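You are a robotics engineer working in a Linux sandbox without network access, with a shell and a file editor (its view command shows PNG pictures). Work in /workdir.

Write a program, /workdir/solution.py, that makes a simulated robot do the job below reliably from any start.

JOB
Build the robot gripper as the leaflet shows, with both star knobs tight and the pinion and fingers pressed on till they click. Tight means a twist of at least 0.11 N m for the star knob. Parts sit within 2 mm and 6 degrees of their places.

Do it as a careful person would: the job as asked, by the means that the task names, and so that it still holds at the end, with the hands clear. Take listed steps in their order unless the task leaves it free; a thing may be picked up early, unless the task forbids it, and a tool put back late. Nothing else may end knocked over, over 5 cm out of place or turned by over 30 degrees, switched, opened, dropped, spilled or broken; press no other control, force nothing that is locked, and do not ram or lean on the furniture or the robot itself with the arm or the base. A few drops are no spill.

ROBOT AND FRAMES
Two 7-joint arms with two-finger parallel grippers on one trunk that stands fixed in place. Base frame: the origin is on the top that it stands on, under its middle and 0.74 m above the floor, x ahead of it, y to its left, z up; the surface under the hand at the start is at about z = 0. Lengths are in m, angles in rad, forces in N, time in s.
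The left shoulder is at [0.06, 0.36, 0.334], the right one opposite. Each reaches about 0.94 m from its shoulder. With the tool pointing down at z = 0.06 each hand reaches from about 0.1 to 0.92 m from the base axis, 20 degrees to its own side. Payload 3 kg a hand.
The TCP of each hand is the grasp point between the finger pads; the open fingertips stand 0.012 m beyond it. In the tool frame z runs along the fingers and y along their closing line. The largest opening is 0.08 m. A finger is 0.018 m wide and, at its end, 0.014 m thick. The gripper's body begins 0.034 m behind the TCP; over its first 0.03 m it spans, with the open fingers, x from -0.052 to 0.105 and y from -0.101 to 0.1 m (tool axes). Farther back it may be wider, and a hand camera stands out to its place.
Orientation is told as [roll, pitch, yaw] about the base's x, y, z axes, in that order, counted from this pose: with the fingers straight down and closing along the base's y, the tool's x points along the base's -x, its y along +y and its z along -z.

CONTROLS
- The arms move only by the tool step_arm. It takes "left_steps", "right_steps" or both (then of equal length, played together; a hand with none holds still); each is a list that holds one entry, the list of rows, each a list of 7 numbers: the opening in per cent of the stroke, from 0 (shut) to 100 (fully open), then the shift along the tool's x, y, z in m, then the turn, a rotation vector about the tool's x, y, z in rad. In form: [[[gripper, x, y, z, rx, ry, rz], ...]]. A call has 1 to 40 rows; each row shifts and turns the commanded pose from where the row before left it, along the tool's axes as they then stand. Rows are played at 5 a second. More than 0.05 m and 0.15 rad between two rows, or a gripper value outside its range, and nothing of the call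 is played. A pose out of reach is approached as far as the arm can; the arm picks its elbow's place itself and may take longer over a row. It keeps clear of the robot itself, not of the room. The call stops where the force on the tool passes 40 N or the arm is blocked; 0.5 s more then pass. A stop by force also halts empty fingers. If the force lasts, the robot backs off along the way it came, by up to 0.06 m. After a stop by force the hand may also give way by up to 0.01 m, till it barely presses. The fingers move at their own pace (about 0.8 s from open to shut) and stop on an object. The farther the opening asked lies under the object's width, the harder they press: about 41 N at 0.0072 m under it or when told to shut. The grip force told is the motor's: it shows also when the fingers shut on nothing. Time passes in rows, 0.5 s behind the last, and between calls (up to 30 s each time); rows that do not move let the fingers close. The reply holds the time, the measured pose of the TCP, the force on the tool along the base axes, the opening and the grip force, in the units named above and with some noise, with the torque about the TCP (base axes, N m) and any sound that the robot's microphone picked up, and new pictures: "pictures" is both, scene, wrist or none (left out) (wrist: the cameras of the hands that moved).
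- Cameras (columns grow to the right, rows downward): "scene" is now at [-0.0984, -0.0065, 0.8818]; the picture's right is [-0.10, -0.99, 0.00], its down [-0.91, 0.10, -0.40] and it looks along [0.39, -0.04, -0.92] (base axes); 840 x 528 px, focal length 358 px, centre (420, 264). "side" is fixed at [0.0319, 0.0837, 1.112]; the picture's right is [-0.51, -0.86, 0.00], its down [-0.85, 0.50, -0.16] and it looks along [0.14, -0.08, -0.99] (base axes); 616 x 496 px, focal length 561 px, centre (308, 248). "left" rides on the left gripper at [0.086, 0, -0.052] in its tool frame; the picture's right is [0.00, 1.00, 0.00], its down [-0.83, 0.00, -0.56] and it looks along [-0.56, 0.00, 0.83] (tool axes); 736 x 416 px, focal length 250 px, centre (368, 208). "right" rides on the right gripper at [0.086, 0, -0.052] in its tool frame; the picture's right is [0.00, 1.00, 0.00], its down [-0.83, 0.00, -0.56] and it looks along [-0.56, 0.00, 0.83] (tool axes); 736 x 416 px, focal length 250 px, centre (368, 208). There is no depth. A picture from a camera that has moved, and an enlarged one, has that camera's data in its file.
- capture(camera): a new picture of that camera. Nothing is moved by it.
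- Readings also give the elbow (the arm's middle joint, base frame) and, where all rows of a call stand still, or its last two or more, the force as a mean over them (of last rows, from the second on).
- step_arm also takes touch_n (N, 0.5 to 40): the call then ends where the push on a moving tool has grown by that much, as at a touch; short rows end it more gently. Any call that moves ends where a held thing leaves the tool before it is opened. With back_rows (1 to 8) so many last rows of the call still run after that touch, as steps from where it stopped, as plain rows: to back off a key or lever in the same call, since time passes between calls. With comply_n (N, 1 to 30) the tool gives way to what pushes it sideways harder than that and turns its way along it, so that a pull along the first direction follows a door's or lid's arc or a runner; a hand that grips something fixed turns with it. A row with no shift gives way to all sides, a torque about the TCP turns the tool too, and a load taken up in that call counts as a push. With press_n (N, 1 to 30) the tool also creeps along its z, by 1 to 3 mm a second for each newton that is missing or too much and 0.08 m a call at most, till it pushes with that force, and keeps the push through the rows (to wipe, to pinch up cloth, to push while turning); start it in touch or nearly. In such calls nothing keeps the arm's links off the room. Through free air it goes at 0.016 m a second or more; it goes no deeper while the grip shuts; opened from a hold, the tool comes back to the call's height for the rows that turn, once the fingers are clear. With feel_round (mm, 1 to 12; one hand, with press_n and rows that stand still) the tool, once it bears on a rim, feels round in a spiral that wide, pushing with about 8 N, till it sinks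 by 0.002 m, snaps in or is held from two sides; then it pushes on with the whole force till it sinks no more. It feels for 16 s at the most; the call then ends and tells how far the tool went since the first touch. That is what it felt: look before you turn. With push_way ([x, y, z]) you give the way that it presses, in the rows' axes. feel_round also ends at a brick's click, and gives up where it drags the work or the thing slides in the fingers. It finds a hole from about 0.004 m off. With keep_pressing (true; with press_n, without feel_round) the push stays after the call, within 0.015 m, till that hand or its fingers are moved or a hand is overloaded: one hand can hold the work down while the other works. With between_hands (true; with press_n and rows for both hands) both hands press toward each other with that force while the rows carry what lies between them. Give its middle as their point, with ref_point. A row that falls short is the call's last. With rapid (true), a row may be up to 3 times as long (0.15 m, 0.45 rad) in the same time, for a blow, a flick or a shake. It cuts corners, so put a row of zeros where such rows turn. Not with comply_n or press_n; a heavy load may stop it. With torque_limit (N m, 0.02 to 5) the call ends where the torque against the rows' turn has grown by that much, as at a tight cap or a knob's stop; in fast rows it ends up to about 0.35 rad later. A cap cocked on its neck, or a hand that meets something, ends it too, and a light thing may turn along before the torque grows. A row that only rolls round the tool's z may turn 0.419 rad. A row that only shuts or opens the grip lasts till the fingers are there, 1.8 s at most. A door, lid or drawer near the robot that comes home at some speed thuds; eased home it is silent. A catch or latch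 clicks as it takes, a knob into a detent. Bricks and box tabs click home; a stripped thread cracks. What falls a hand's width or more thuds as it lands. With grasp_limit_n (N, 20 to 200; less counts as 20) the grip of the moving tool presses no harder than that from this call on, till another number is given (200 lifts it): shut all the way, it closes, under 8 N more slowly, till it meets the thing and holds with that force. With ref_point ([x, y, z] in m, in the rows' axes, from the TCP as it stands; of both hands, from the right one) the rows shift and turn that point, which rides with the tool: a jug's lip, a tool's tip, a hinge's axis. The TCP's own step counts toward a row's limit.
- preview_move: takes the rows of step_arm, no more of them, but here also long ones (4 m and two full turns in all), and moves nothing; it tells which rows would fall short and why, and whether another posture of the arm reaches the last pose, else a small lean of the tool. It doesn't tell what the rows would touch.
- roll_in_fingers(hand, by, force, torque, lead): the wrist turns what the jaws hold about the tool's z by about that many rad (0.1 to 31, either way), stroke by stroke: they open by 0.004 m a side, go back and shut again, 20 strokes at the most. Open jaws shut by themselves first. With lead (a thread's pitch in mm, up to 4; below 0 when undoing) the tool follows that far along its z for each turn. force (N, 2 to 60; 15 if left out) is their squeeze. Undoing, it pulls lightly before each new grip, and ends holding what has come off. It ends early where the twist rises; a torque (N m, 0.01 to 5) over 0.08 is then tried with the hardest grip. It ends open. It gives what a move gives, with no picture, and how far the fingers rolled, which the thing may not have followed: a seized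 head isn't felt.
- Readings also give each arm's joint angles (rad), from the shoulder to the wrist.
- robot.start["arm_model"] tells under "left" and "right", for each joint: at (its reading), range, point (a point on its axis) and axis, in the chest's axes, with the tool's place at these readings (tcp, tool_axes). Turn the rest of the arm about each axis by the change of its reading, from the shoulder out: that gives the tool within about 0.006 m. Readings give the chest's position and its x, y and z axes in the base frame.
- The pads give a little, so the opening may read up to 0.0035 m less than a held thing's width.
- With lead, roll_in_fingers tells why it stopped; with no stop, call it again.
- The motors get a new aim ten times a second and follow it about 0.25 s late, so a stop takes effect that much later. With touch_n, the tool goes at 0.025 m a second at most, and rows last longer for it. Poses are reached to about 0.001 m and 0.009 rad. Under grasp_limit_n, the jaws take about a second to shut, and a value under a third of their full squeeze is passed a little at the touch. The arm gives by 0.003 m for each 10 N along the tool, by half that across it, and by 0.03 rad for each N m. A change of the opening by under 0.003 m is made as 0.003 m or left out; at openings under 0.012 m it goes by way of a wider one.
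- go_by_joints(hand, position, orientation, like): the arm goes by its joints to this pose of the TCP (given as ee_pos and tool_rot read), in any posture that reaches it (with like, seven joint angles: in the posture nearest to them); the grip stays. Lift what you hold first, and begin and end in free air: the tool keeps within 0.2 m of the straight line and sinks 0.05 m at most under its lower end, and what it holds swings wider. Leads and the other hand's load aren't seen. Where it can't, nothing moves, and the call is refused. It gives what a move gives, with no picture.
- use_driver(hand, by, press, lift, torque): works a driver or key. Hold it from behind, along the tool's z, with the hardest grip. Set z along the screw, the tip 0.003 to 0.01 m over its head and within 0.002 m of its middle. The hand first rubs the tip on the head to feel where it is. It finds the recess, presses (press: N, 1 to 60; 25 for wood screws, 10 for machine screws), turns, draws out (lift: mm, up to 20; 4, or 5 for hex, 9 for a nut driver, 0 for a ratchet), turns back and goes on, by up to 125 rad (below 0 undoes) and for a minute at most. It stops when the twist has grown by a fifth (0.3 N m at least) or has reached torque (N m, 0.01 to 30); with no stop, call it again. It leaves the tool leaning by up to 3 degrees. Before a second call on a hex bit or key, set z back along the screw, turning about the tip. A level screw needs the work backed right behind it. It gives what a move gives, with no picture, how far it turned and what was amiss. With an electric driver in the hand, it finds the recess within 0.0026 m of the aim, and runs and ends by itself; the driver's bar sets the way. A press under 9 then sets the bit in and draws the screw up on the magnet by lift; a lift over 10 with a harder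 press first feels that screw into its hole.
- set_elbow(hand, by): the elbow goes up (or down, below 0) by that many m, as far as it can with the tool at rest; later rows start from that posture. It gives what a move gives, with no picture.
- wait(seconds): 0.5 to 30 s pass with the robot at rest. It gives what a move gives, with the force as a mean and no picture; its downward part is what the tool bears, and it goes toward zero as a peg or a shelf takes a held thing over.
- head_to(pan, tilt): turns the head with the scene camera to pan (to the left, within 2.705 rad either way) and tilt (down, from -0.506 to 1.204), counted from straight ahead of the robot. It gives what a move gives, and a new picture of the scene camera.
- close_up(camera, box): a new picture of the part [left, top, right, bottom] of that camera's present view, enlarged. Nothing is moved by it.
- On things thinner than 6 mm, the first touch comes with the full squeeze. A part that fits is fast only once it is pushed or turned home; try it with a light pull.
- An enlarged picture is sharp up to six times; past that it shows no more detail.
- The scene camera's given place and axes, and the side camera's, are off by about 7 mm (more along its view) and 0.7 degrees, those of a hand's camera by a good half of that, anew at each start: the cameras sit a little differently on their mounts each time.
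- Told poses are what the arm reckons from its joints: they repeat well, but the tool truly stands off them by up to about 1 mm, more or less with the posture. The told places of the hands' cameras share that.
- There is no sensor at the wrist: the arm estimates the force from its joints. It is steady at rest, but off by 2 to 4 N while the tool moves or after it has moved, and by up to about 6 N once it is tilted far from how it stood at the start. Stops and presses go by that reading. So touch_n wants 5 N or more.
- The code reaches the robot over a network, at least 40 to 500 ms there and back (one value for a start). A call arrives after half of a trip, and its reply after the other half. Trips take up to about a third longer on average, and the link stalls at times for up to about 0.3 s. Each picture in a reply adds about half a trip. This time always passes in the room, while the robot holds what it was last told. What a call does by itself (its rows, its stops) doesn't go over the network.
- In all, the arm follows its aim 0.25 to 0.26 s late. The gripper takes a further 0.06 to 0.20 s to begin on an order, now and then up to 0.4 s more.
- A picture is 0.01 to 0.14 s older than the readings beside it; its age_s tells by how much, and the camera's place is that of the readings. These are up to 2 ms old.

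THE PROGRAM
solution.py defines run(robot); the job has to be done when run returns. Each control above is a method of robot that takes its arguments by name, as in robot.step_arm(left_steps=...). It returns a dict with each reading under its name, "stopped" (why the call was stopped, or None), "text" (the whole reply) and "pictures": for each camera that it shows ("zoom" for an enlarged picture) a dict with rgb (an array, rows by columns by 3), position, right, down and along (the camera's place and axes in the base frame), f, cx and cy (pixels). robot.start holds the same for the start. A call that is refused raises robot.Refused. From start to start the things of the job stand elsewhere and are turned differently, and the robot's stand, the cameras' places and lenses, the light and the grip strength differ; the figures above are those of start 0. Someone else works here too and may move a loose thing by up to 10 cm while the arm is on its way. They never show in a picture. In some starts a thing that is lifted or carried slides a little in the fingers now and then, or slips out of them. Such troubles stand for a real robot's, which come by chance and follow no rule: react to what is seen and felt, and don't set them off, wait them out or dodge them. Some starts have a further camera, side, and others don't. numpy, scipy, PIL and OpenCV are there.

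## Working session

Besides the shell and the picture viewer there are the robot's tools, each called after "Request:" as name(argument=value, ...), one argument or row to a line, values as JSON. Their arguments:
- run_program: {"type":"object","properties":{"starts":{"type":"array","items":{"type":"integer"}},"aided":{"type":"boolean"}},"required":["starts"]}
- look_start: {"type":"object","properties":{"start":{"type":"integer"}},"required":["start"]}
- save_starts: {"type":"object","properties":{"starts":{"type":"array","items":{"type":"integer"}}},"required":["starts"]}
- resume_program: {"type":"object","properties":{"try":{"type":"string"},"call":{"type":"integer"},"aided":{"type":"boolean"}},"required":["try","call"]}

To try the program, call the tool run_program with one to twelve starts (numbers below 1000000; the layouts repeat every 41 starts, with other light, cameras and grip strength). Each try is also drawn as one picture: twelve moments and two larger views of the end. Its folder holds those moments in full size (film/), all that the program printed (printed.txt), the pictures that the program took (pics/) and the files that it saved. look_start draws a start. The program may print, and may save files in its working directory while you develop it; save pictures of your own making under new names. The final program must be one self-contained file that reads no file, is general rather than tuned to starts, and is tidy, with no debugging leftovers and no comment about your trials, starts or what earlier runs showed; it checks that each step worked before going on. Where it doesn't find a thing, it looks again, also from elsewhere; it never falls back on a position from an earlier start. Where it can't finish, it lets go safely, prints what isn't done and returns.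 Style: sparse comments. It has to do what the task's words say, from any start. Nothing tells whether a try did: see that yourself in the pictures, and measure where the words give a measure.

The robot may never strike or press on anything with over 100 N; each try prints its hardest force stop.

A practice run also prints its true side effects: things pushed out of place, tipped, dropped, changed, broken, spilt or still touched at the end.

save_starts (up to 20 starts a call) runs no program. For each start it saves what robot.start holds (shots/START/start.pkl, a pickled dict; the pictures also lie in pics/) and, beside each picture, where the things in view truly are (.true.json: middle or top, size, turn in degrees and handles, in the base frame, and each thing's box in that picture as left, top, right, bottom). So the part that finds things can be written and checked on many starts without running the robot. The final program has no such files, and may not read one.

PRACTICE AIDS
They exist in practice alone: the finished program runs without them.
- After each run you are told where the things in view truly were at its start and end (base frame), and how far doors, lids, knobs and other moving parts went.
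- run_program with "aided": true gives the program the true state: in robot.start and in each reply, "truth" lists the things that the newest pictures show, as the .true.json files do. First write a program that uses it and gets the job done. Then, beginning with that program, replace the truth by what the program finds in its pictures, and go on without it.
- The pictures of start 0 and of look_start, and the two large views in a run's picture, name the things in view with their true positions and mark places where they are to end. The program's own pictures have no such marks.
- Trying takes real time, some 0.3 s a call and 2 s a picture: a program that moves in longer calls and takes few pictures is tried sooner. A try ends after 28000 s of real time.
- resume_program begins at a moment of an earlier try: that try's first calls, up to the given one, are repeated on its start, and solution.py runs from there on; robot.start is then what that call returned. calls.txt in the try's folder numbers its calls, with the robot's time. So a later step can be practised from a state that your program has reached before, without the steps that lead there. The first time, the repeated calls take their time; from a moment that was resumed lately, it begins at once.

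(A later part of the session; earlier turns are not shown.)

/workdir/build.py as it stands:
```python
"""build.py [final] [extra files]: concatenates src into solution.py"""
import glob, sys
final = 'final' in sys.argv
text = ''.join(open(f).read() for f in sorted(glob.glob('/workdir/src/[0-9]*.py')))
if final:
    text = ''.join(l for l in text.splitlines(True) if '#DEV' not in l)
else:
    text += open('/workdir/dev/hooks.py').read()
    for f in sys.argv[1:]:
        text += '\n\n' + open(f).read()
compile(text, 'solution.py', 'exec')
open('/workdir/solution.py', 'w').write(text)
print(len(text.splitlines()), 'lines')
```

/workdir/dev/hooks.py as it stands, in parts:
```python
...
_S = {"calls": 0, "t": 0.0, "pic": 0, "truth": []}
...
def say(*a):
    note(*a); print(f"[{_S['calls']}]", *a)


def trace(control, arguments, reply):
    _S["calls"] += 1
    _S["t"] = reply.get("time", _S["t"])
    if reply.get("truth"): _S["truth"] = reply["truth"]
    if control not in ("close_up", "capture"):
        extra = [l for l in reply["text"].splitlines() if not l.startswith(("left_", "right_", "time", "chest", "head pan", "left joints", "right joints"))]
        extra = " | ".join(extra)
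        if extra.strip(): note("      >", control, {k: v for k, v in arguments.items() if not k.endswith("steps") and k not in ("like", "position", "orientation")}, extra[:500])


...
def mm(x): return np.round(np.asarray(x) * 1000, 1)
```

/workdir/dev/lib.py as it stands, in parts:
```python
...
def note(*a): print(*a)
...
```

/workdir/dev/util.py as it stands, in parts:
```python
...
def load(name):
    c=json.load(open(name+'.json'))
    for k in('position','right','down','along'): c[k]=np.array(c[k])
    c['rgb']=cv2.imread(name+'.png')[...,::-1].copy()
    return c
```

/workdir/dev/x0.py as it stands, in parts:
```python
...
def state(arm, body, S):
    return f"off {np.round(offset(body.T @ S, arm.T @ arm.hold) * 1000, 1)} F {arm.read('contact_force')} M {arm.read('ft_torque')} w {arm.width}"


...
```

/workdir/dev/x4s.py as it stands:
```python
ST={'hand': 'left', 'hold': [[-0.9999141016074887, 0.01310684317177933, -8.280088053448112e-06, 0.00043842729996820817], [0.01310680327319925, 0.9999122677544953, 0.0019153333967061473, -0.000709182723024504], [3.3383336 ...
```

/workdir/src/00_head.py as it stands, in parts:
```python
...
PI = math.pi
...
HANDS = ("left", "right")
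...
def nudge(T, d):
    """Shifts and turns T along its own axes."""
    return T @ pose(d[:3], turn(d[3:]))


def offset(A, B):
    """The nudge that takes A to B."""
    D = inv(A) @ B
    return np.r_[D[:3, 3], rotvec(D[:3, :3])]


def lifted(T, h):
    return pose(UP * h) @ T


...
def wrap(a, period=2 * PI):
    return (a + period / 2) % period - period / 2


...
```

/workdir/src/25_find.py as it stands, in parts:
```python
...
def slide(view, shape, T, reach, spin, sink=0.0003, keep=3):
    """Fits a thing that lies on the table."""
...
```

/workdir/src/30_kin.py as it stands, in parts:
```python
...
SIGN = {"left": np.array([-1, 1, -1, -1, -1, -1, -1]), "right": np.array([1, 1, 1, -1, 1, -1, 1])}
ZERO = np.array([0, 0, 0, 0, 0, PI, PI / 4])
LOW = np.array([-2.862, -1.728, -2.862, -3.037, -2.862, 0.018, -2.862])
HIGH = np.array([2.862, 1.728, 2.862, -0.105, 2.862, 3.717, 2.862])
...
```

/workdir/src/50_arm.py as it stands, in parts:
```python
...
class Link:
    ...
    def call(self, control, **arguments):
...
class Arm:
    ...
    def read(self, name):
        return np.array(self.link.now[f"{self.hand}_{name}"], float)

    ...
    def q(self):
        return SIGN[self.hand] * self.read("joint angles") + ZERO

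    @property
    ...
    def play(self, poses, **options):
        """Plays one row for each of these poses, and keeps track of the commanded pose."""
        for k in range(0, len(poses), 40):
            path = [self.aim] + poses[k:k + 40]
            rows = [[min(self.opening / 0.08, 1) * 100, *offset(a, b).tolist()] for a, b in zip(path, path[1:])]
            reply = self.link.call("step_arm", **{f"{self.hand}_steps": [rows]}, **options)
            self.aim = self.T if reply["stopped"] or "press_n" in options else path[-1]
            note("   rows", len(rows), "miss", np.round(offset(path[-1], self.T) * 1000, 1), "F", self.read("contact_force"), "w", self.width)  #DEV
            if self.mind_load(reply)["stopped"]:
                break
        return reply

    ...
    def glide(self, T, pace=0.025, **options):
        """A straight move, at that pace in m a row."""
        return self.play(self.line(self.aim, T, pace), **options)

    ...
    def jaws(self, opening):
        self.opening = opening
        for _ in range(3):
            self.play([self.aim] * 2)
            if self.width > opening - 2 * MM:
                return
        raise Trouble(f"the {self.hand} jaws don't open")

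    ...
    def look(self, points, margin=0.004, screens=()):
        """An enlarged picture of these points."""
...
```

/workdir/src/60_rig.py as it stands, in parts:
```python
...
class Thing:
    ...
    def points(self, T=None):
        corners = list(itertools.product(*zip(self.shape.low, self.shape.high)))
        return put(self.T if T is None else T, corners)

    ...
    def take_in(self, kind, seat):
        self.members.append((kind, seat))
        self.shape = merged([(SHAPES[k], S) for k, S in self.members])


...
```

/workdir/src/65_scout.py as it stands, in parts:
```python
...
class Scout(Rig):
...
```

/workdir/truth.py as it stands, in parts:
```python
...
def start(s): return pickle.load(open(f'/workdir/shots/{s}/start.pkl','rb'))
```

```bash
cd /workdir && python - <<'E'
import pickle
s=pickle.load(open('/workdir/shots/0/start.pkl','rb'))
for h in ('left','right'):
    m=s['arm_model'][h]
    print(h,[ (j['at'],j['range']) for j in m['joints']] if 'joints' in m else m)
E
python - <<'E'
import re
p='/workdir/src/50_arm.py'
t=open(p).read()
t=t.replace('''        return SIGN[self.hand] * self.read("joint angles") + ZERO
''','''        return wrap(SIGN[self.hand] * self.read("joint angles") + ZERO - (LOW + HIGH) / 2) + (LOW + HIGH) / 2
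''')
open(p,'w').write(t)
E
cat > dev/x4.py <<'E'
def tell(r):
    return " | ".join(l for l in r["text"].splitlines() if not l.startswith(("left_", "right_", "time", "chest", "head pan", "left joints", "right joints")))[:330]


def run(robot):
    rig = Scout(robot)
    arm = rig.arms[HANDS.index(ST["hand"])]
    arm.mount = np.array(ST["mounts"][HANDS.index(ST["hand"])])
    body = Thing("body", np.array(ST["body"]))
    for k, T in ST["members"][1:]: body.take_in(k, np.array(T))
    S = np.array(ST["S"])
    def see():
        v = arm.look(body.points())
        T, q = slide(v, body.shape, body.T, 0.003, 0.1)
        note("  body", round(q, 2), mm(offset(body.T, T)), "tcp", mm(offset(body.T @ S, arm.T)[:3]), "q7", round(arm.q[6], 2), [t for t in _S["truth"] if "knob" in t["name"] and t["centre"][2] > 0.03])
    see()
    done = False
    for stroke in range(6):
        arm.jaws(0.03)
        room = arm.q[6] + 2.6
        back = math.floor(room / (PI / 3)) * PI / 3
        n = max(1, math.ceil(back / 0.4))
        arm.play([nudge(arm.aim, (0, 0, 0, 0, 0, -back * k / n)) for k in range(1, n + 1)])
        arm.opening = 0
        arm.play([arm.aim] * 2)
        r = arm.play([arm.aim] * 6, press_n=22)
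        note("pressed", arm.width, arm.read("contact_force"), arm.read("ft_torque"), mm(offset(body.T @ S, arm.T)[:3]), tell(r))
        step = 0.5
        while arm.q[6] < 2.2:
            r = arm.play([nudge(arm.aim, (0, 0, 0, 0, 0, step * k / 4)) for k in range(1, 5)], press_n=22)
            note("turned", arm.width, arm.read("contact_force"), arm.read("ft_torque"), mm(offset(body.T @ S, arm.T)[:3]), "q7", round(arm.q[6], 2), tell(r))
            if arm.read("ft_torque")[2] > 0.17:
                step = 0.12
                see()
            if arm.read("ft_torque")[2] > 0.6 or "crack" in r["text"]:
                done = True
                break
        see()
        if done: break
    arm.jaws(0.03)
    r = rig.link.call("wait", seconds=1)
    say("wait", arm.read("contact_force"), arm.read("ft_torque"))
    see()
    arm.aim = arm.T
    arm.glide(lifted(arm.aim, 0.07))
    see()
E
python build.py dev/x4s.py dev/x4.py
```

```text
left {'at': [0.18099, 0.08465, 0.07505, 2.02423, -0.00716, 1.03254, 0.2597], 'range': [[-2.86234, 2.86234], [-1.72788, 1.72788], [-2.86234, 2.86234], [0.10472, 3.03687], [-2.86234, 2.86234], [-0.57596, 3.12414], [-3.64774, 2.07694]], 'point': [[0.06, 0.36, 0.0], [0.06, 0.36, 0.0], [0.0863, 0.3552, 0.3149], [0.1658, 0.3343, 0.308], [0.5255, 0.2395, 0.1821], [0.5255, 0.2395, 0.1821], [0.6106, 0.2168, 0.0751]], 'axis': [[0.0, 0.0, -1.0], [0.18, 0.9837, 0.0], [-0.0832, 0.0152, -0.9964], [0.253, 0.9674, -0.0063], [-0.83, 0.2204, 0.5123], [0.2565, 0.9665, -0.0003], [-0.0003, 0.0003, 1.0]], 'slides': [False, False, False, False, False, False, False], 'tcp': [0.6107, 0.2168, -0.0249], 'tool_axes': [[-1.0, -0.0003, -0.0003], [-0.0003, 1.0, -0.0003], [0.0003, -0.0003, -1.0]]}
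right {'at': [0.25395, -0.08063, 0.08325, 2.31466, 0.00803, 0.90722, 0.33161], 'range': [[-2.86234, 2.86234], [-1.72788, 1.72788], [-2.86234, 2.86234], [0.10472, 3.03687], [-2.86234, 2.86234], [-0.57596, 3.12414], [-3.64774, 2.07694]], 'point': [[0.06, -0.36, 0.0], [0.06, -0.36, 0.0], [0.0354, -0.3664, 0.315], [0.1129, -0.3392, 0.3216], [0.4468, -0.2234, 0.1502], [0.4468, -0.2234, 0.1502], [0.53, -0.1947, 0.0432]], 'axis': [[0.0, 0.0, 1.0], [-0.2513, 0.9679, 0.0], [-0.078, -0.0203, 0.9967], [-0.3307, 0.9437, -0.0067], [0.7449, 0.2566, -0.6158], [-0.326, 0.9454, -0.0003], [0.0003, -0.0003, -1.0]], 'slides': [False, False, False, False, False, False, False], 'tcp': [0.5301, -0.1948, -0.0568], 'tool_axes': [[-1.0, -0.0004, -0.0003], [-0.0004, 1.0, -0.0003], [0.0003, -0.0003, -1.0]]}
1432 lines
```

Request:
resume_program(
  try="014_start66",
  call=185,
  aided=true,
)

```text
start 66: the program did not end by itself; ended at 9939 s after 9800 calls; force stops 0; side effects: gr knob1 is still touched; picture: runs/018_start66/film.png
truly, at the start (base frame, m): gripper body middle [0.403, -0.102, 0.03], turned -5.0 degrees; servo middle [0.26, 0.26, 0.021], turned 31.0 degrees; slotted cover middle [0.423, -0.233, 0.015], turned -92.0 degrees; toothed rack middle [0.271, 0.112, 0.018], turned -22.0 degrees; spacer middle [0.23, 0.001, 0.009], turned -39.0 degrees; finger tip middle [0.205, -0.152, 0.014], turned -165.0 degrees; toothed rack middle [0.338, 0.028, 0.018], turned 50.0 degrees; spacer middle [0.26, -0.074, 0.009], turned 111.0 degrees; finger tip middle [0.225, -0.292, 0.014], turned -57.0 degrees; pinion middle [0.188, 0.208, 0.004], turned -87.0 degrees; star knob middle [0.384, -0.031, 0.007], turned 2.0 degrees; gripper finger middle [0.155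, 0.055, 0.007], turned 86.0 degrees; star knob middle [0.165, -0.142, 0.007], turned 10.0 degrees; gripper finger middle [0.227, -0.392, 0.007], turned -45.0 degrees; leaflet middle [0.625, -0.076, 0.133], turned -88.0 degrees; carton of orange filament middle [0.46, -0.526, 0.105], turned -85.0 degrees
truly, at the end (base frame, m): gripper body middle [0.403, -0.101, 0.03], turned -4.0 degrees; servo middle [0.394, -0.1, 0.025], turned -4.0 degrees; slotted cover middle [0.403, -0.101, 0.051], turned -4.0 degrees; toothed rack middle [0.405, -0.084, 0.048], turned 176.0 degrees; finger tip middle [0.205, -0.152, 0.014], turned -165.0 degrees; toothed rack middle [0.402, -0.119, 0.048], turned -4.0 degrees; finger tip middle [0.225, -0.292, 0.014], turned -57.0 degrees; pinion middle [0.404, -0.101, 0.045], turned -119.0 degrees; star knob middle [0.384, -0.031, 0.007], turned 2.0 degrees; gripper finger middle [0.155, 0.055, 0.007], turned 86.0 degrees; star knob middle [0.467, -0.106, 0.061], turned -129.0 degrees; gripper finger middle [0.227, -0.392, 0.007], turned -45.0 degrees; leaflet middle [0.625, -0.076, 0.133], turned -88.0 degrees; carton of orange filament middle [0.46, -0.526, 0.105], turned -85.0 degrees; carton of grey filament middle [0.46, -0.52, 0.035], turned -92.0 degrees
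```

```bash
cd /workdir && grep -v " rows " runs/018_start66/log.txt | cut -c1-330
```

```text
[3 t0]   body 0.37 [2.  1.5 0.3 0.  0.  9.7] tcp [ 3.7  2.1 16.5] q7 -2.44 [{'name': 'star knob', 'centre': [0.466, -0.105, 0.062], 'size': [0.02, 0.02, 0.013], 'yaw': -85.0, 'tilt': 0, 'foot_top_z': [0.055, 0.068]}]
[7 t372] pressed 0.0187 [-3.2  4.1 21.8] [ 0.16  0.15 -0.05] [ 3.2  0.9 14.9] 
[8 t374] turned 0.0187 [-3.8  2.6 21.5] [0.08 0.02 0.19] [ 3.3  0.7 14.8] q7 -1.98 
[9 t374]   body 0.36 [  1.6   2.2   0.4   0.    0.  -10.4] tcp [ 3.3  0.7 14.8] q7 -1.98 [{'name': 'star knob', 'centre': [0.467, -0.105, 0.061], 'size': [0.02, 0.02, 0.013], 'yaw': -114.0, 'tilt': 0, 'foot_top_z': [0.055, 0.068]}]
[10 t376] turned 0.0187 [-2.   1.9 21.4] [0.37 0.08 0.1 ] [ 3.2  0.4 14.7] q7 -1.87 
[11 t378] turned 0.0187 [-2.3  1.1 18.8] [ 0.31 -0.08  0.  ] [ 3.2  0.3 14.5] q7 -1.84 
[12 t379]       > step_arm {'press_n': 22} left hand out of reach, approached as far as the arm can: row 2 (row 2: joint 7 at its end (1 is at the shoulder); short by 0.0 m and 0.035 rad)
[12 t379] turned 0.0187 [-1.1  2.6 19.4] [0.17 0.01 0.04] [ 2.9  0.5 14.4] q7 -1.84 left hand out of reach, approached as far as the arm can: row 2 (row 2: joint 7 at its end (1 is at the shoulder); short by 0.0 m and 0.035 rad)
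[13 t380]       > step_arm {'press_n': 22} left hand out of reach, approached as far as the arm can: row 1 (row 1: joint 7 at its end (1 is at the shoulder); short by 0.0 m and 0.035 rad)
[13 t380] turned 0.0187 [-1.5  1.5 18.2] [ 0.2  -0.08  0.04] [ 3.   0.8 14.4] q7 -1.86 left hand out of reach, approached as far as the arm can: row 1 (row 1: joint 7 at its end (1 is at the shoulder); short by 0.0 m and 0.035 rad)
[14 t381]       > step_arm {'press_n': 22} left hand out of reach, approached as far as the arm can: row 1 (row 1: joint 7 at its end (1 is at the shoulder); short by 0.0 m and 0.035 rad)
[14 t381] turned 0.0187 [-1.5  1.4 18.1] [ 0.19 -0.09  0.04] [ 3.   0.8 14.4] q7 -1.86 left hand out of reach, approached as far as the arm can: row 1 (row 1: joint 7 at its end (1 is at the shoulder); short by 0.0 m and 0.035 rad)
[15 t382]       > step_arm {'press_n': 22} left hand out of reach, approached as far as the arm can: row 1 (row 1: joint 7 at its end (1 is at the shoulder); short by 0.0 m and 0.035 rad)
[15 t382] turned 0.0187 [-1.4  1.3 18.1] [ 0.18 -0.09  0.04] [ 2.9  0.7 14.4] q7 -1.86 left hand out of reach, approached as far as the arm can: row 1 (row 1: joint 7 at its end (1 is at the shoulder); short by 0.0 m and 0.035 rad)
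[16 t383]       > step_arm {'press_n': 22} left hand out of reach, approached as far as the arm can: row 1 (row 1: joint 7 at its end (1 is at the shoulder); short by 0.0 m and 0.035 rad)
[16 t383] turned 0.0187 [-1.5  1.2 18.2] [ 0.19 -0.09  0.04] [ 2.9  0.7 14.4] q7 -1.86 left hand out of reach, approached as far as the arm can: row 1 (row 1: joint 7 at its end (1 is at the shoulder); short by 0.0 m and 0.035 rad)
[17 t384]       > step_arm {'press_n': 22} left hand out of reach, approached as far as the arm can: row 1 (row 1: joint 7 at its end (1 is at the shoulder); short by 0.0 m and 0.035 rad)
[17 t384] turned 0.0187 [-1.5  1.2 18. ] [ 0.17 -0.09  0.04] [ 2.9  0.7 14.4] q7 -1.86 left hand out of reach, approached as far as the arm can: row 1 (row 1: joint 7 at its end (1 is at the shoulder); short by 0.0 m and 0.035 rad)
[18 t385]       > step_arm {'press_n': 22} left hand out of reach, approached as far as the arm can: row 1 (row 1: joint 7 at its end (1 is at the shoulder); short by 0.0 m and 0.035 rad)
[18 t385] turned 0.0187 [-1.4  1.  18. ] [ 0.18 -0.08  0.04] [ 2.8  0.6 14.4] q7 -1.86 left hand out of reach, approached as far as the arm can: row 1 (row 1: joint 7 at its end (1 is at the shoulder); short by 0.0 m and 0.035 rad)
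[19 t386]       > step_arm {'press_n': 22} left hand out of reach, approached as far as the arm can: row 1 (row 1: joint 7 at its end (1 is at the shoulder); short by 0.0 m and 0.035 rad)
[19 t386] turned 0.0187 [-1.3  0.9 17.9] [ 0.19 -0.08  0.04] [ 2.8  0.6 14.4] q7 -1.86 left hand out of reach, approached as far as the arm can: row 1 (row 1: joint 7 at its end (1 is at the shoulder); short by 0.0 m and 0.035 rad)
[20 t387]       > step_arm {'press_n': 22} left hand out of reach, approached as far as the arm can: row 1 (row 1: joint 7 at its end (1 is at the shoulder); short by 0.0 m and 0.035 rad)
[20 t387] turned 0.0187 [-1.3  0.8 17.9] [ 0.17 -0.08  0.04] [ 2.8  0.6 14.4] q7 -1.86 left hand out of reach, approached as far as the arm can: row 1 (row 1: joint 7 at its end (1 is at the shoulder); short by 0.0 m and 0.035 rad)
[21 t388]       > step_arm {'press_n': 22} left hand out of reach, approached as far as the arm can: row 1 (row 1: joint 7 at its end (1 is at the shoulder); short by 0.0 m and 0.035 rad)
[21 t388] turned 0.0187 [-1.3  0.9 17.9] [ 0.16 -0.09  0.04] [ 2.7  0.6 14.4] q7 -1.86 left hand out of reach, approached as far as the arm can: row 1 (row 1: joint 7 at its end (1 is at the shoulder); short by 0.0 m and 0.035 rad)
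[22 t389]       > step_arm {'press_n': 22} left hand out of reach, approached as far as the arm can: row 1 (row 1: joint 7 at its end (1 is at the shoulder); short by 0.0 m and 0.035 rad)
[22 t389] turned 0.0187 [-1.3  0.7 17.9] [ 0.17 -0.09  0.04] [ 2.7  0.6 14.4] q7 -1.86 left hand out of reach, approached as far as the arm can: row 1 (row 1: joint 7 at its end (1 is at the shoulder); short by 0.0 m and 0.035 rad)
[23 t390]       > step_arm {'press_n': 22} left hand out of reach, approached as far as the arm can: row 1 (row 1: joint 7 at its end (1 is at the shoulder); short by 0.0 m and 0.035 rad)
[23 t390] turned 0.0187 [-1.2  0.6 17.9] [ 0.17 -0.08  0.05] [ 2.7  0.6 14.4] q7 -1.86 left hand out of reach, approached as far as the arm can: row 1 (row 1: joint 7 at its end (1 is at the shoulder); short by 0.0 m and 0.035 rad)
[24 t391]       > step_arm {'press_n': 22} left hand out of reach, approached as far as the arm can: row 1 (row 1: joint 7 at its end (1 is at the shoulder); short by 0.0 m and 0.035 rad)
[24 t391] turned 0.0187 [-1.2  0.5 17.8] [ 0.16 -0.08  0.04] [ 2.7  0.6 14.4] q7 -1.86 left hand out of reach, approached as far as the arm can: row 1 (row 1: joint 7 at its end (1 is at the shoulder); short by 0.0 m and 0.035 rad)
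[25 t392]       > step_arm {'press_n': 22} left hand out of reach, approached as far as the arm can: row 1 (row 1: joint 7 at its end (1 is at the shoulder); short by 0.0 m and 0.035 rad)
[25 t392] turned 0.0187 [-1.2  0.5 18. ] [ 0.16 -0.08  0.04] [ 2.7  0.6 14.4] q7 -1.86 left hand out of reach, approached as far as the arm can: row 1 (row 1: joint 7 at its end (1 is at the shoulder); short by 0.0 m and 0.035 rad)
[26 t393]       > step_arm {'press_n': 22} left hand out of reach, approached as far as the arm can: row 1 (row 1: joint 7 at its end (1 is at the shoulder); short by 0.0 m and 0.035 rad)
[26 t393] turned 0.0187 [-1.2  0.4 17.9] [ 0.17 -0.08  0.03] [ 2.6  0.5 14.4] q7 -1.86 left hand out of reach, approached as far as the arm can: row 1 (row 1: joint 7 at its end (1 is at the shoulder); short by 0.0 m and 0.035 rad)
[27 t394]       > step_arm {'press_n': 22} left hand out of reach, approached as far as the arm can: row 1 (row 1: joint 7 at its end (1 is at the shoulder); short by 0.0 m and 0.035 rad)
[27 t394] turned 0.0187 [-1.1  0.4 17.8] [ 0.16 -0.08  0.04] [ 2.6  0.5 14.4] q7 -1.86 left hand out of reach, approached as far as the arm can: row 1 (row 1: joint 7 at its end (1 is at the shoulder); short by 0.0 m and 0.035 rad)
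[28 t395]       > step_arm {'press_n': 22} left hand out of reach, approached as far as the arm can: row 1 (row 1: joint 7 at its end (1 is at the shoulder); short by 0.0 m and 0.035 rad)
[28 t395] turned 0.0187 [-1.1  0.2 17.9] [ 0.17 -0.08  0.03] [ 2.6  0.5 14.4] q7 -1.86 left hand out of reach, approached as far as the arm can: row 1 (row 1: joint 7 at its end (1 is at the shoulder); short by 0.0 m and 0.035 rad)
[29 t396]       > step_arm {'press_n': 22} left hand out of reach, approached as far as the arm can: row 1 (row 1: joint 7 at its end (1 is at the shoulder); short by 0.0 m and 0.035 rad)
[29 t396] turned 0.0187 [-1.1  0.2 17.9] [ 0.17 -0.08  0.02] [ 2.6  0.5 14.4] q7 -1.86 left hand out of reach, approached as far as the arm can: row 1 (row 1: joint 7 at its end (1 is at the shoulder); short by 0.0 m and 0.035 rad)
[30 t397]       > step_arm {'press_n': 22} left hand out of reach, approached as far as the arm can: row 1 (row 1: joint 7 at its end (1 is at the shoulder); short by 0.0 m and 0.035 rad)
[30 t397] turned 0.0187 [-1.   0.1 17.8] [ 0.17 -0.08  0.03] [ 2.6  0.5 14.4] q7 -1.86 left hand out of reach, approached as far as the arm can: row 1 (row 1: joint 7 at its end (1 is at the shoulder); short by 0.0 m and 0.035 rad)
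[31 t398]       > step_arm {'press_n': 22} left hand out of reach, approached as far as the arm can: row 1 (row 1: joint 7 at its end (1 is at the shoulder); short by 0.0 m and 0.035 rad)
[31 t398] turned 0.0187 [-1.   0.  17.7] [ 0.17 -0.07  0.04] [ 2.6  0.5 14.4] q7 -1.86 left hand out of reach, approached as far as the arm can: row 1 (row 1: joint 7 at its end (1 is at the shoulder); short by 0.0 m and 0.035 rad)
[32 t399]       > step_arm {'press_n': 22} left hand out of reach, approached as far as the arm can: row 1 (row 1: joint 7 at its end (1 is at the shoulder); short by 0.0 m and 0.035 rad)
[32 t399] turned 0.0187 [-1.  -0.1 17.8] [ 0.17 -0.08  0.02] [ 2.6  0.5 14.4] q7 -1.86 left hand out of reach, approached as far as the arm can: row 1 (row 1: joint 7 at its end (1 is at the shoulder); short by 0.0 m and 0.035 rad)
[33 t400]       > step_arm {'press_n': 22} left hand out of reach, approached as far as the arm can: row 1 (row 1: joint 7 at its end (1 is at the shoulder); short by 0.0 m and 0.035 rad)
[33 t400] turned 0.0187 [-1.  -0.1 17.7] [ 0.17 -0.06  0.03] [ 2.6  0.5 14.4] q7 -1.86 left hand out of reach, approached as far as the arm can: row 1 (row 1: joint 7 at its end (1 is at the shoulder); short by 0.0 m and 0.035 rad)
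[34 t400]       > step_arm {'press_n': 22} left hand out of reach, approached as far as the arm can: row 1 (row 1: joint 7 at its end (1 is at the shoulder); short by 0.0 m and 0.035 rad)
[34 t400] turned 0.0187 [-0.9 -1.6 17.6] [ 0.17 -0.08  0.04] [ 2.6  0.5 14.4] q7 -1.86 left hand out of reach, approached as far as the arm can: row 1 (row 1: joint 7 at its end (1 is at the shoulder); short by 0.0 m and 0.035 rad)
[35 t402]       > step_arm {'press_n': 22} left hand out of reach, approached as far as the arm can: row 1 (row 1: joint 7 at its end (1 is at the shoulder); short by 0.0 m and 0.035 rad)
[35 t402] turned 0.0187 [-1.1 -1.5 17.5] [ 0.16 -0.08  0.04] [ 2.6  0.5 14.4] q7 -1.86 left hand out of reach, approached as far as the arm can: row 1 (row 1: joint 7 at its end (1 is at the shoulder); short by 0.0 m and 0.035 rad)
[36 t403]       > step_arm {'press_n': 22} left hand out of reach, approached as far as the arm can: row 1 (row 1: joint 7 at its end (1 is at the shoulder); short by 0.0 m and 0.035 rad)
[36 t403] turned 0.0187 [-1.1 -1.6 17.6] [ 0.17 -0.07  0.03] [ 2.6  0.5 14.4] q7 -1.86 left hand out of reach, approached as far as the arm can: row 1 (row 1: joint 7 at its end (1 is at the shoulder); short by 0.0 m and 0.035 rad)
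[37 t404]       > step_arm {'press_n': 22} left hand out of reach, approached as far as the arm can: row 1 (row 1: joint 7 at its end (1 is at the shoulder); short by 0.0 m and 0.035 rad)
[37 t404] turned 0.0187 [-1.  -1.6 17.7] [ 0.17 -0.06  0.04] [ 2.6  0.5 14.4] q7 -1.86 left hand out of reach, approached as far as the arm can: row 1 (row 1: joint 7 at its end (1 is at the shoulder); short by 0.0 m and 0.035 rad)
[38 t405]       > step_arm {'press_n': 22} left hand out of reach, approached as far as the arm can: row 1 (row 1: joint 7 at its end (1 is at the shoulder); short by 0.0 m and 0.035 rad)
[38 t405] turned 0.0187 [-1.1 -1.7 17.5] [ 0.17 -0.07  0.04] [ 2.6  0.5 14.4] q7 -1.86 left hand out of reach, approached as far as the arm can: row 1 (row 1: joint 7 at its end (1 is at the shoulder); short by 0.0 m and 0.035 rad)
[39 t406]       > step_arm {'press_n': 22} left hand out of reach, approached as far as the arm can: row 1 (row 1: joint 7 at its end (1 is at the shoulder); short by 0.0 m and 0.035 rad)
[39 t406] turned 0.0187 [-1.1 -1.7 17.7] [ 0.17 -0.06  0.04] [ 2.6  0.5 14.4] q7 -1.86 left hand out of reach, approached as far as the arm can: row 1 (row 1: joint 7 at its end (1 is at the shoulder); short by 0.0 m and 0.035 rad)
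[40 t407]       > step_arm {'press_n': 22} left hand out of reach, approached as far as the arm can: row 1 (row 1: joint 7 at its end (1 is at the shoulder); short by 0.0 m and 0.035 rad)
[40 t407] turned 0.0187 [-1.  -1.8 17.6] [ 0.18 -0.07  0.04] [ 2.6  0.5 14.4] q7 -1.86 left hand out of reach, approached as far as the arm can: row 1 (row 1: joint 7 at its end (1 is at the shoulder); short by 0.0 m and 0.035 rad)
[41 t408]       > step_arm {'press_n': 22} left hand out of reach, approached as far as the arm can: row 1 (row 1: joint 7 at its end (1 is at the shoulder); short by 0.0 m and 0.035 rad)
[41 t408] turned 0.0187 [-1.1 -1.7 17.5] [ 0.17 -0.07  0.04] [ 2.6  0.5 14.4] q7 -1.86 left hand out of reach, approached as far as the arm can: row 1 (row 1: joint 7 at its end (1 is at the shoulder); short by 0.0 m and 0.035 rad)
[42 t409]       > step_arm {'press_n': 22} left hand out of reach, approached as far as the arm can: row 1 (row 1: joint 7 at its end (1 is at the shoulder); short by 0.0 m and 0.035 rad)
[42 t409] turned 0.0187 [-1.2 -1.8 17.6] [ 0.17 -0.07  0.04] [ 2.6  0.5 14.4] q7 -1.86 left hand out of reach, approached as far as the arm can: row 1 (row 1: joint 7 at its end (1 is at the shoulder); short by 0.0 m and 0.035 rad)
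[43 t410]       > step_arm {'press_n': 22} left hand out of reach, approached as far as the arm can: row 1 (row 1: joint 7 at its end (1 is at the shoulder); short by 0.0 m and 0.035 rad)
[43 t410] turned 0.0187 [-1.1 -1.7 17.5] [ 0.17 -0.07  0.04] [ 2.6  0.5 14.4] q7 -1.86 left hand out of reach, approached as far as the arm can: row 1 (row 1: joint 7 at its end (1 is at the shoulder); short by 0.0 m and 0.035 rad)
[44 t411]       > step_arm {'press_n': 22} left hand out of reach, approached as far as the arm can: row 1 (row 1: joint 7 at its end (1 is at the shoulder); short by 0.0 m and 0.035 rad)
[44 t411] turned 0.0187 [-0.9 -1.8 17.6] [ 0.17 -0.05  0.04] [ 2.6  0.5 14.4] q7 -1.86 left hand out of reach, approached as far as the arm can: row 1 (row 1: joint 7 at its end (1 is at the shoulder); short by 0.0 m and 0.035 rad)
[45 t412]       > step_arm {'press_n': 22} left hand out of reach, approached as far as the arm can: row 1 (row 1: joint 7 at its end (1 is at the shoulder); short by 0.0 m and 0.035 rad)
[45 t412] turned 0.0187 [-1.1 -1.8 17.6] [ 0.18 -0.06  0.04] [ 2.6  0.5 14.4] q7 -1.86 left hand out of reach, approached as far as the arm can: row 1 (row 1: joint 7 at its end (1 is at the shoulder); short by 0.0 m and 0.035 rad)
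< truncated lines 75-19512 >
...ort by 0.0 m and 0.035 rad)
[9765 t9904]       > step_arm {'press_n': 22} left hand out of reach, approached as far as the arm can: row 1 (row 1: joint 7 at its end (1 is at the shoulder); short by 0.0 m and 0.035 rad)
[9765 t9904] turned 0.0187 [ 0.7 -1.5 19.2] [ 0.17 -0.06  0.1 ] [ 2.6  0.1 14.5] q7 -1.86 left hand out of reach, approached as far as the arm can: row 1 (row 1: joint 7 at its end (1 is at the shoulder); short by 0.0 m and 0.035 rad)
[9766 t9906]       > step_arm {'press_n': 22} left hand out of reach, approached as far as the arm can: row 1 (row 1: joint 7 at its end (1 is at the shoulder); short by 0.0 m and 0.035 rad)
[9766 t9906] turned 0.0187 [ 0.7 -1.5 19.1] [ 0.17 -0.06  0.1 ] [ 2.6  0.1 14.5] q7 -1.86 left hand out of reach, approached as far as the arm can: row 1 (row 1: joint 7 at its end (1 is at the shoulder); short by 0.0 m and 0.035 rad)
[9767 t9906]       > step_arm {'press_n': 22} left hand out of reach, approached as far as the arm can: row 1 (row 1: joint 7 at its end (1 is at the shoulder); short by 0.0 m and 0.035 rad)
[9767 t9906] turned 0.0187 [ 0.7 -1.5 19.2] [ 0.16 -0.06  0.1 ] [ 2.6  0.1 14.5] q7 -1.86 left hand out of reach, approached as far as the arm can: row 1 (row 1: joint 7 at its end (1 is at the shoulder); short by 0.0 m and 0.035 rad)
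[9768 t9908]       > step_arm {'press_n': 22} left hand out of reach, approached as far as the arm can: row 1 (row 1: joint 7 at its end (1 is at the shoulder); short by 0.0 m and 0.035 rad)
[9768 t9908] turned 0.0187 [ 0.7 -1.5 19.2] [ 0.17 -0.06  0.1 ] [ 2.6  0.1 14.5] q7 -1.86 left hand out of reach, approached as far as the arm can: row 1 (row 1: joint 7 at its end (1 is at the shoulder); short by 0.0 m and 0.035 rad)
[9769 t9908]       > step_arm {'press_n': 22} left hand out of reach, approached as far as the arm can: row 1 (row 1: joint 7 at its end (1 is at the shoulder); short by 0.0 m and 0.035 rad)
[9769 t9908] turned 0.0187 [ 0.6 -1.5 19.2] [ 0.17 -0.06  0.1 ] [ 2.6  0.1 14.5] q7 -1.86 left hand out of reach, approached as far as the arm can: row 1 (row 1: joint 7 at its end (1 is at the shoulder); short by 0.0 m and 0.035 rad)
[9770 t9909]       > step_arm {'press_n': 22} left hand out of reach, approached as far as the arm can: row 1 (row 1: joint 7 at its end (1 is at the shoulder); short by 0.0 m and 0.035 rad)
[9770 t9909] turned 0.0187 [ 0.6 -1.4 19.2] [ 0.17 -0.05  0.11] [ 2.6  0.1 14.5] q7 -1.86 left hand out of reach, approached as far as the arm can: row 1 (row 1: joint 7 at its end (1 is at the shoulder); short by 0.0 m and 0.035 rad)
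[9771 t9910]       > step_arm {'press_n': 22} left hand out of reach, approached as far as the arm can: row 1 (row 1: joint 7 at its end (1 is at the shoulder); short by 0.0 m and 0.035 rad)
[9771 t9910] turned 0.0187 [ 0.6 -1.4 19.2] [ 0.17 -0.07  0.1 ] [ 2.6  0.1 14.5] q7 -1.86 left hand out of reach, approached as far as the arm can: row 1 (row 1: joint 7 at its end (1 is at the shoulder); short by 0.0 m and 0.035 rad)
[9772 t9911]       > step_arm {'press_n': 22} left hand out of reach, approached as far as the arm can: row 1 (row 1: joint 7 at its end (1 is at the shoulder); short by 0.0 m and 0.035 rad)
[9772 t9911] turned 0.0187 [ 0.7 -1.5 19.2] [ 0.16 -0.07  0.11] [ 2.6  0.1 14.5] q7 -1.86 left hand out of reach, approached as far as the arm can: row 1 (row 1: joint 7 at its end (1 is at the shoulder); short by 0.0 m and 0.035 rad)
[9773 t9912]       > step_arm {'press_n': 22} left hand out of reach, approached as far as the arm can: row 1 (row 1: joint 7 at its end (1 is at the shoulder); short by 0.0 m and 0.035 rad)
[9773 t9912] turned 0.0187 [ 0.6 -1.4 19.2] [ 0.16 -0.06  0.1 ] [ 2.6  0.1 14.5] q7 -1.86 left hand out of reach, approached as far as the arm can: row 1 (row 1: joint 7 at its end (1 is at the shoulder); short by 0.0 m and 0.035 rad)
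[9774 t9913]       > step_arm {'press_n': 22} left hand out of reach, approached as far as the arm can: row 1 (row 1: joint 7 at its end (1 is at the shoulder); short by 0.0 m and 0.035 rad)
[9774 t9913] turned 0.0187 [ 0.6 -1.5 19.2] [ 0.17 -0.06  0.1 ] [ 2.6  0.1 14.5] q7 -1.86 left hand out of reach, approached as far as the arm can: row 1 (row 1: joint 7 at its end (1 is at the shoulder); short by 0.0 m and 0.035 rad)
[9775 t9914]       > step_arm {'press_n': 22} left hand out of reach, approached as far as the arm can: row 1 (row 1: joint 7 at its end (1 is at the shoulder); short by 0.0 m and 0.035 rad)
[9775 t9914] turned 0.0187 [ 0.6 -1.4 19.2] [ 0.16 -0.07  0.1 ] [ 2.6  0.1 14.5] q7 -1.86 left hand out of reach, approached as far as the arm can: row 1 (row 1: joint 7 at its end (1 is at the shoulder); short by 0.0 m and 0.035 rad)
[9776 t9915]       > step_arm {'press_n': 22} left hand out of reach, approached as far as the arm can: row 1 (row 1: joint 7 at its end (1 is at the shoulder); short by 0.0 m and 0.035 rad)
[9776 t9915] turned 0.0187 [ 0.6 -1.5 19.2] [ 0.17 -0.07  0.1 ] [ 2.6  0.1 14.5] q7 -1.86 left hand out of reach, approached as far as the arm can: row 1 (row 1: joint 7 at its end (1 is at the shoulder); short by 0.0 m and 0.035 rad)
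[9777 t9916]       > step_arm {'press_n': 22} left hand out of reach, approached as far as the arm can: row 1 (row 1: joint 7 at its end (1 is at the shoulder); short by 0.0 m and 0.035 rad)
[9777 t9916] turned 0.0187 [ 0.6 -1.5 19.2] [ 0.16 -0.06  0.11] [ 2.6  0.1 14.5] q7 -1.86 left hand out of reach, approached as far as the arm can: row 1 (row 1: joint 7 at its end (1 is at the shoulder); short by 0.0 m and 0.035 rad)
[9778 t9917]       > step_arm {'press_n': 22} left hand out of reach, approached as far as the arm can: row 1 (row 1: joint 7 at its end (1 is at the shoulder); short by 0.0 m and 0.035 rad)
[9778 t9917] turned 0.0187 [ 0.6 -1.5 19.2] [ 0.16 -0.06  0.1 ] [ 2.6  0.1 14.5] q7 -1.86 left hand out of reach, approached as far as the arm can: row 1 (row 1: joint 7 at its end (1 is at the shoulder); short by 0.0 m and 0.035 rad)
[9779 t9918]       > step_arm {'press_n': 22} left hand out of reach, approached as far as the arm can: row 1 (row 1: joint 7 at its end (1 is at the shoulder); short by 0.0 m and 0.035 rad)
[9779 t9918] turned 0.0187 [ 0.5 -1.5 19.1] [ 0.16 -0.07  0.1 ] [ 2.6  0.1 14.5] q7 -1.86 left hand out of reach, approached as far as the arm can: row 1 (row 1: joint 7 at its end (1 is at the shoulder); short by 0.0 m and 0.035 rad)
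[9780 t9919]       > step_arm {'press_n': 22} left hand out of reach, approached as far as the arm can: row 1 (row 1: joint 7 at its end (1 is at the shoulder); short by 0.0 m and 0.035 rad)
[9780 t9919] turned 0.0187 [ 0.6 -1.4 19.2] [ 0.16 -0.07  0.1 ] [ 2.6  0.1 14.5] q7 -1.86 left hand out of reach, approached as far as the arm can: row 1 (row 1: joint 7 at its end (1 is at the shoulder); short by 0.0 m and 0.035 rad)
[9781 t9920]       > step_arm {'press_n': 22} left hand out of reach, approached as far as the arm can: row 1 (row 1: joint 7 at its end (1 is at the shoulder); short by 0.0 m and 0.035 rad)
[9781 t9920] turned 0.0187 [ 0.6 -1.4 19.3] [ 0.15 -0.06  0.11] [ 2.6  0.1 14.5] q7 -1.86 left hand out of reach, approached as far as the arm can: row 1 (row 1: joint 7 at its end (1 is at the shoulder); short by 0.0 m and 0.035 rad)
[9782 t9921]       > step_arm {'press_n': 22} left hand out of reach, approached as far as the arm can: row 1 (row 1: joint 7 at its end (1 is at the shoulder); short by 0.0 m and 0.035 rad)
[9782 t9921] turned 0.0187 [ 0.6 -1.4 19.2] [ 0.15 -0.07  0.1 ] [ 2.6  0.1 14.5] q7 -1.86 left hand out of reach, approached as far as the arm can: row 1 (row 1: joint 7 at its end (1 is at the shoulder); short by 0.0 m and 0.035 rad)
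[9783 t9922]       > step_arm {'press_n': 22} left hand out of reach, approached as far as the arm can: row 1 (row 1: joint 7 at its end (1 is at the shoulder); short by 0.0 m and 0.035 rad)
[9783 t9922] turned 0.0187 [ 0.6 -1.4 19.2] [ 0.16 -0.06  0.1 ] [ 2.6  0.1 14.5] q7 -1.86 left hand out of reach, approached as far as the arm can: row 1 (row 1: joint 7 at its end (1 is at the shoulder); short by 0.0 m and 0.035 rad)
[9784 t9923]       > step_arm {'press_n': 22} left hand out of reach, approached as far as the arm can: row 1 (row 1: joint 7 at its end (1 is at the shoulder); short by 0.0 m and 0.035 rad)
[9784 t9923] turned 0.0187 [ 0.6 -1.4 19.2] [ 0.16 -0.06  0.1 ] [ 2.6  0.1 14.5] q7 -1.86 left hand out of reach, approached as far as the arm can: row 1 (row 1: joint 7 at its end (1 is at the shoulder); short by 0.0 m and 0.035 rad)
[9785 t9924]       > step_arm {'press_n': 22} left hand out of reach, approached as far as the arm can: row 1 (row 1: joint 7 at its end (1 is at the shoulder); short by 0.0 m and 0.035 rad)
[9785 t9924] turned 0.0187 [ 0.6 -1.4 19.2] [ 0.15 -0.07  0.1 ] [ 2.6  0.1 14.5] q7 -1.86 left hand out of reach, approached as far as the arm can: row 1 (row 1: joint 7 at its end (1 is at the shoulder); short by 0.0 m and 0.035 rad)
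[9786 t9925]       > step_arm {'press_n': 22} left hand out of reach, approached as far as the arm can: row 1 (row 1: joint 7 at its end (1 is at the shoulder); short by 0.0 m and 0.035 rad)
[9786 t9925] turned 0.0187 [ 0.7 -1.4 19.3] [ 0.14 -0.05  0.1 ] [ 2.6  0.1 14.5] q7 -1.86 left hand out of reach, approached as far as the arm can: row 1 (row 1: joint 7 at its end (1 is at the shoulder); short by 0.0 m and 0.035 rad)
[9787 t9926]       > step_arm {'press_n': 22} left hand out of reach, approached as far as the arm can: row 1 (row 1: joint 7 at its end (1 is at the shoulder); short by 0.0 m and 0.035 rad)
[9787 t9926] turned 0.0187 [ 0.6 -1.3 19.2] [ 0.15 -0.06  0.1 ] [ 2.6  0.1 14.5] q7 -1.86 left hand out of reach, approached as far as the arm can: row 1 (row 1: joint 7 at its end (1 is at the shoulder); short by 0.0 m and 0.035 rad)
[9788 t9927]       > step_arm {'press_n': 22} left hand out of reach, approached as far as the arm can: row 1 (row 1: joint 7 at its end (1 is at the shoulder); short by 0.0 m and 0.035 rad)
[9788 t9927] turned 0.0187 [ 0.7 -1.4 19.3] [ 0.15 -0.06  0.1 ] [ 2.6  0.1 14.5] q7 -1.86 left hand out of reach, approached as far as the arm can: row 1 (row 1: joint 7 at its end (1 is at the shoulder); short by 0.0 m and 0.035 rad)
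[9789 t9928]       > step_arm {'press_n': 22} left hand out of reach, approached as far as the arm can: row 1 (row 1: joint 7 at its end (1 is at the shoulder); short by 0.0 m and 0.035 rad)
[9789 t9928] turned 0.0187 [ 0.7 -1.3 19.3] [ 0.15 -0.06  0.1 ] [ 2.6  0.1 14.5] q7 -1.86 left hand out of reach, approached as far as the arm can: row 1 (row 1: joint 7 at its end (1 is at the shoulder); short by 0.0 m and 0.035 rad)
[9790 t9929]       > step_arm {'press_n': 22} left hand out of reach, approached as far as the arm can: row 1 (row 1: joint 7 at its end (1 is at the shoulder); short by 0.0 m and 0.035 rad)
[9790 t9929] turned 0.0187 [ 0.7 -1.3 19.2] [ 0.15 -0.06  0.09] [ 2.6  0.1 14.5] q7 -1.86 left hand out of reach, approached as far as the arm can: row 1 (row 1: joint 7 at its end (1 is at the shoulder); short by 0.0 m and 0.035 rad)
[9791 t9930]       > step_arm {'press_n': 22} left hand out of reach, approached as far as the arm can: row 1 (row 1: joint 7 at its end (1 is at the shoulder); short by 0.0 m and 0.035 rad)
[9791 t9930] turned 0.0187 [ 0.7 -1.4 19.3] [ 0.15 -0.06  0.1 ] [ 2.6  0.1 14.5] q7 -1.86 left hand out of reach, approached as far as the arm can: row 1 (row 1: joint 7 at its end (1 is at the shoulder); short by 0.0 m and 0.035 rad)
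[9792 t9931]       > step_arm {'press_n': 22} left hand out of reach, approached as far as the arm can: row 1 (row 1: joint 7 at its end (1 is at the shoulder); short by 0.0 m and 0.035 rad)
[9792 t9931] turned 0.0187 [ 0.6 -1.3 19.3] [ 0.15 -0.06  0.1 ] [ 2.6  0.1 14.5] q7 -1.86 left hand out of reach, approached as far as the arm can: row 1 (row 1: joint 7 at its end (1 is at the shoulder); short by 0.0 m and 0.035 rad)
[9793 t9932]       > step_arm {'press_n': 22} left hand out of reach, approached as far as the arm can: row 1 (row 1: joint 7 at its end (1 is at the shoulder); short by 0.0 m and 0.035 rad)
[9793 t9932] turned 0.0187 [ 0.6 -1.4 19.2] [ 0.15 -0.06  0.1 ] [ 2.6  0.1 14.5] q7 -1.86 left hand out of reach, approached as far as the arm can: row 1 (row 1: joint 7 at its end (1 is at the shoulder); short by 0.0 m and 0.035 rad)
[9794 t9933]       > step_arm {'press_n': 22} left hand out of reach, approached as far as the arm can: row 1 (row 1: joint 7 at its end (1 is at the shoulder); short by 0.0 m and 0.035 rad)
[9794 t9933] turned 0.0187 [ 0.6 -1.3 19.3] [ 0.15 -0.06  0.1 ] [ 2.6  0.1 14.5] q7 -1.86 left hand out of reach, approached as far as the arm can: row 1 (row 1: joint 7 at its end (1 is at the shoulder); short by 0.0 m and 0.035 rad)
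[9795 t9934]       > step_arm {'press_n': 22} left hand out of reach, approached as far as the arm can: row 1 (row 1: joint 7 at its end (1 is at the shoulder); short by 0.0 m and 0.035 rad)
[9795 t9934] turned 0.0187 [ 0.6 -1.3 19.2] [ 0.14 -0.07  0.1 ] [ 2.6  0.1 14.5] q7 -1.86 left hand out of reach, approached as far as the arm can: row 1 (row 1: joint 7 at its end (1 is at the shoulder); short by 0.0 m and 0.035 rad)
[9796 t9935]       > step_arm {'press_n': 22} left hand out of reach, approached as far as the arm can: row 1 (row 1: joint 7 at its end (1 is at the shoulder); short by 0.0 m and 0.035 rad)
[9796 t9935] turned 0.0187 [ 0.6 -1.3 19.3] [ 0.14 -0.06  0.1 ] [ 2.6  0.1 14.5] q7 -1.86 left hand out of reach, approached as far as the arm can: row 1 (row 1: joint 7 at its end (1 is at the shoulder); short by 0.0 m and 0.035 rad)
[9797 t9936]       > step_arm {'press_n': 22} left hand out of reach, approached as far as the arm can: row 1 (row 1: joint 7 at its end (1 is at the shoulder); short by 0.0 m and 0.035 rad)
[9797 t9936] turned 0.0187 [ 0.7 -1.3 19.3] [ 0.14 -0.06  0.1 ] [ 2.6  0.1 14.5] q7 -1.86 left hand out of reach, approached as far as the arm can: row 1 (row 1: joint 7 at its end (1 is at the shoulder); short by 0.0 m and 0.035 rad)
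[9798 t9937]       > step_arm {'press_n': 22} left hand out of reach, approached as far as the arm can: row 1 (row 1: joint 7 at its end (1 is at the shoulder); short by 0.0 m and 0.035 rad)
[9798 t9937] turned 0.0187 [ 0.7 -1.4 19.2] [ 0.16 -0.06  0.1 ] [ 2.6  0.1 14.5] q7 -1.86 left hand out of reach, approached as far as the arm can: row 1 (row 1: joint 7 at its end (1 is at the shoulder); short by 0.0 m and 0.035 rad)
[9799 t9938]       > step_arm {'press_n': 22} left hand out of reach, approached as far as the arm can: row 1 (row 1: joint 7 at its end (1 is at the shoulder); short by 0.0 m and 0.035 rad)
[9799 t9938] turned 0.0187 [ 0.7 -1.3 19.2] [ 0.15 -0.06  0.1 ] [ 2.6  0.1 14.5] q7 -1.86 left hand out of reach, approached as far as the arm can: row 1 (row 1: joint 7 at its end (1 is at the shoulder); short by 0.0 m and 0.035 rad)
```

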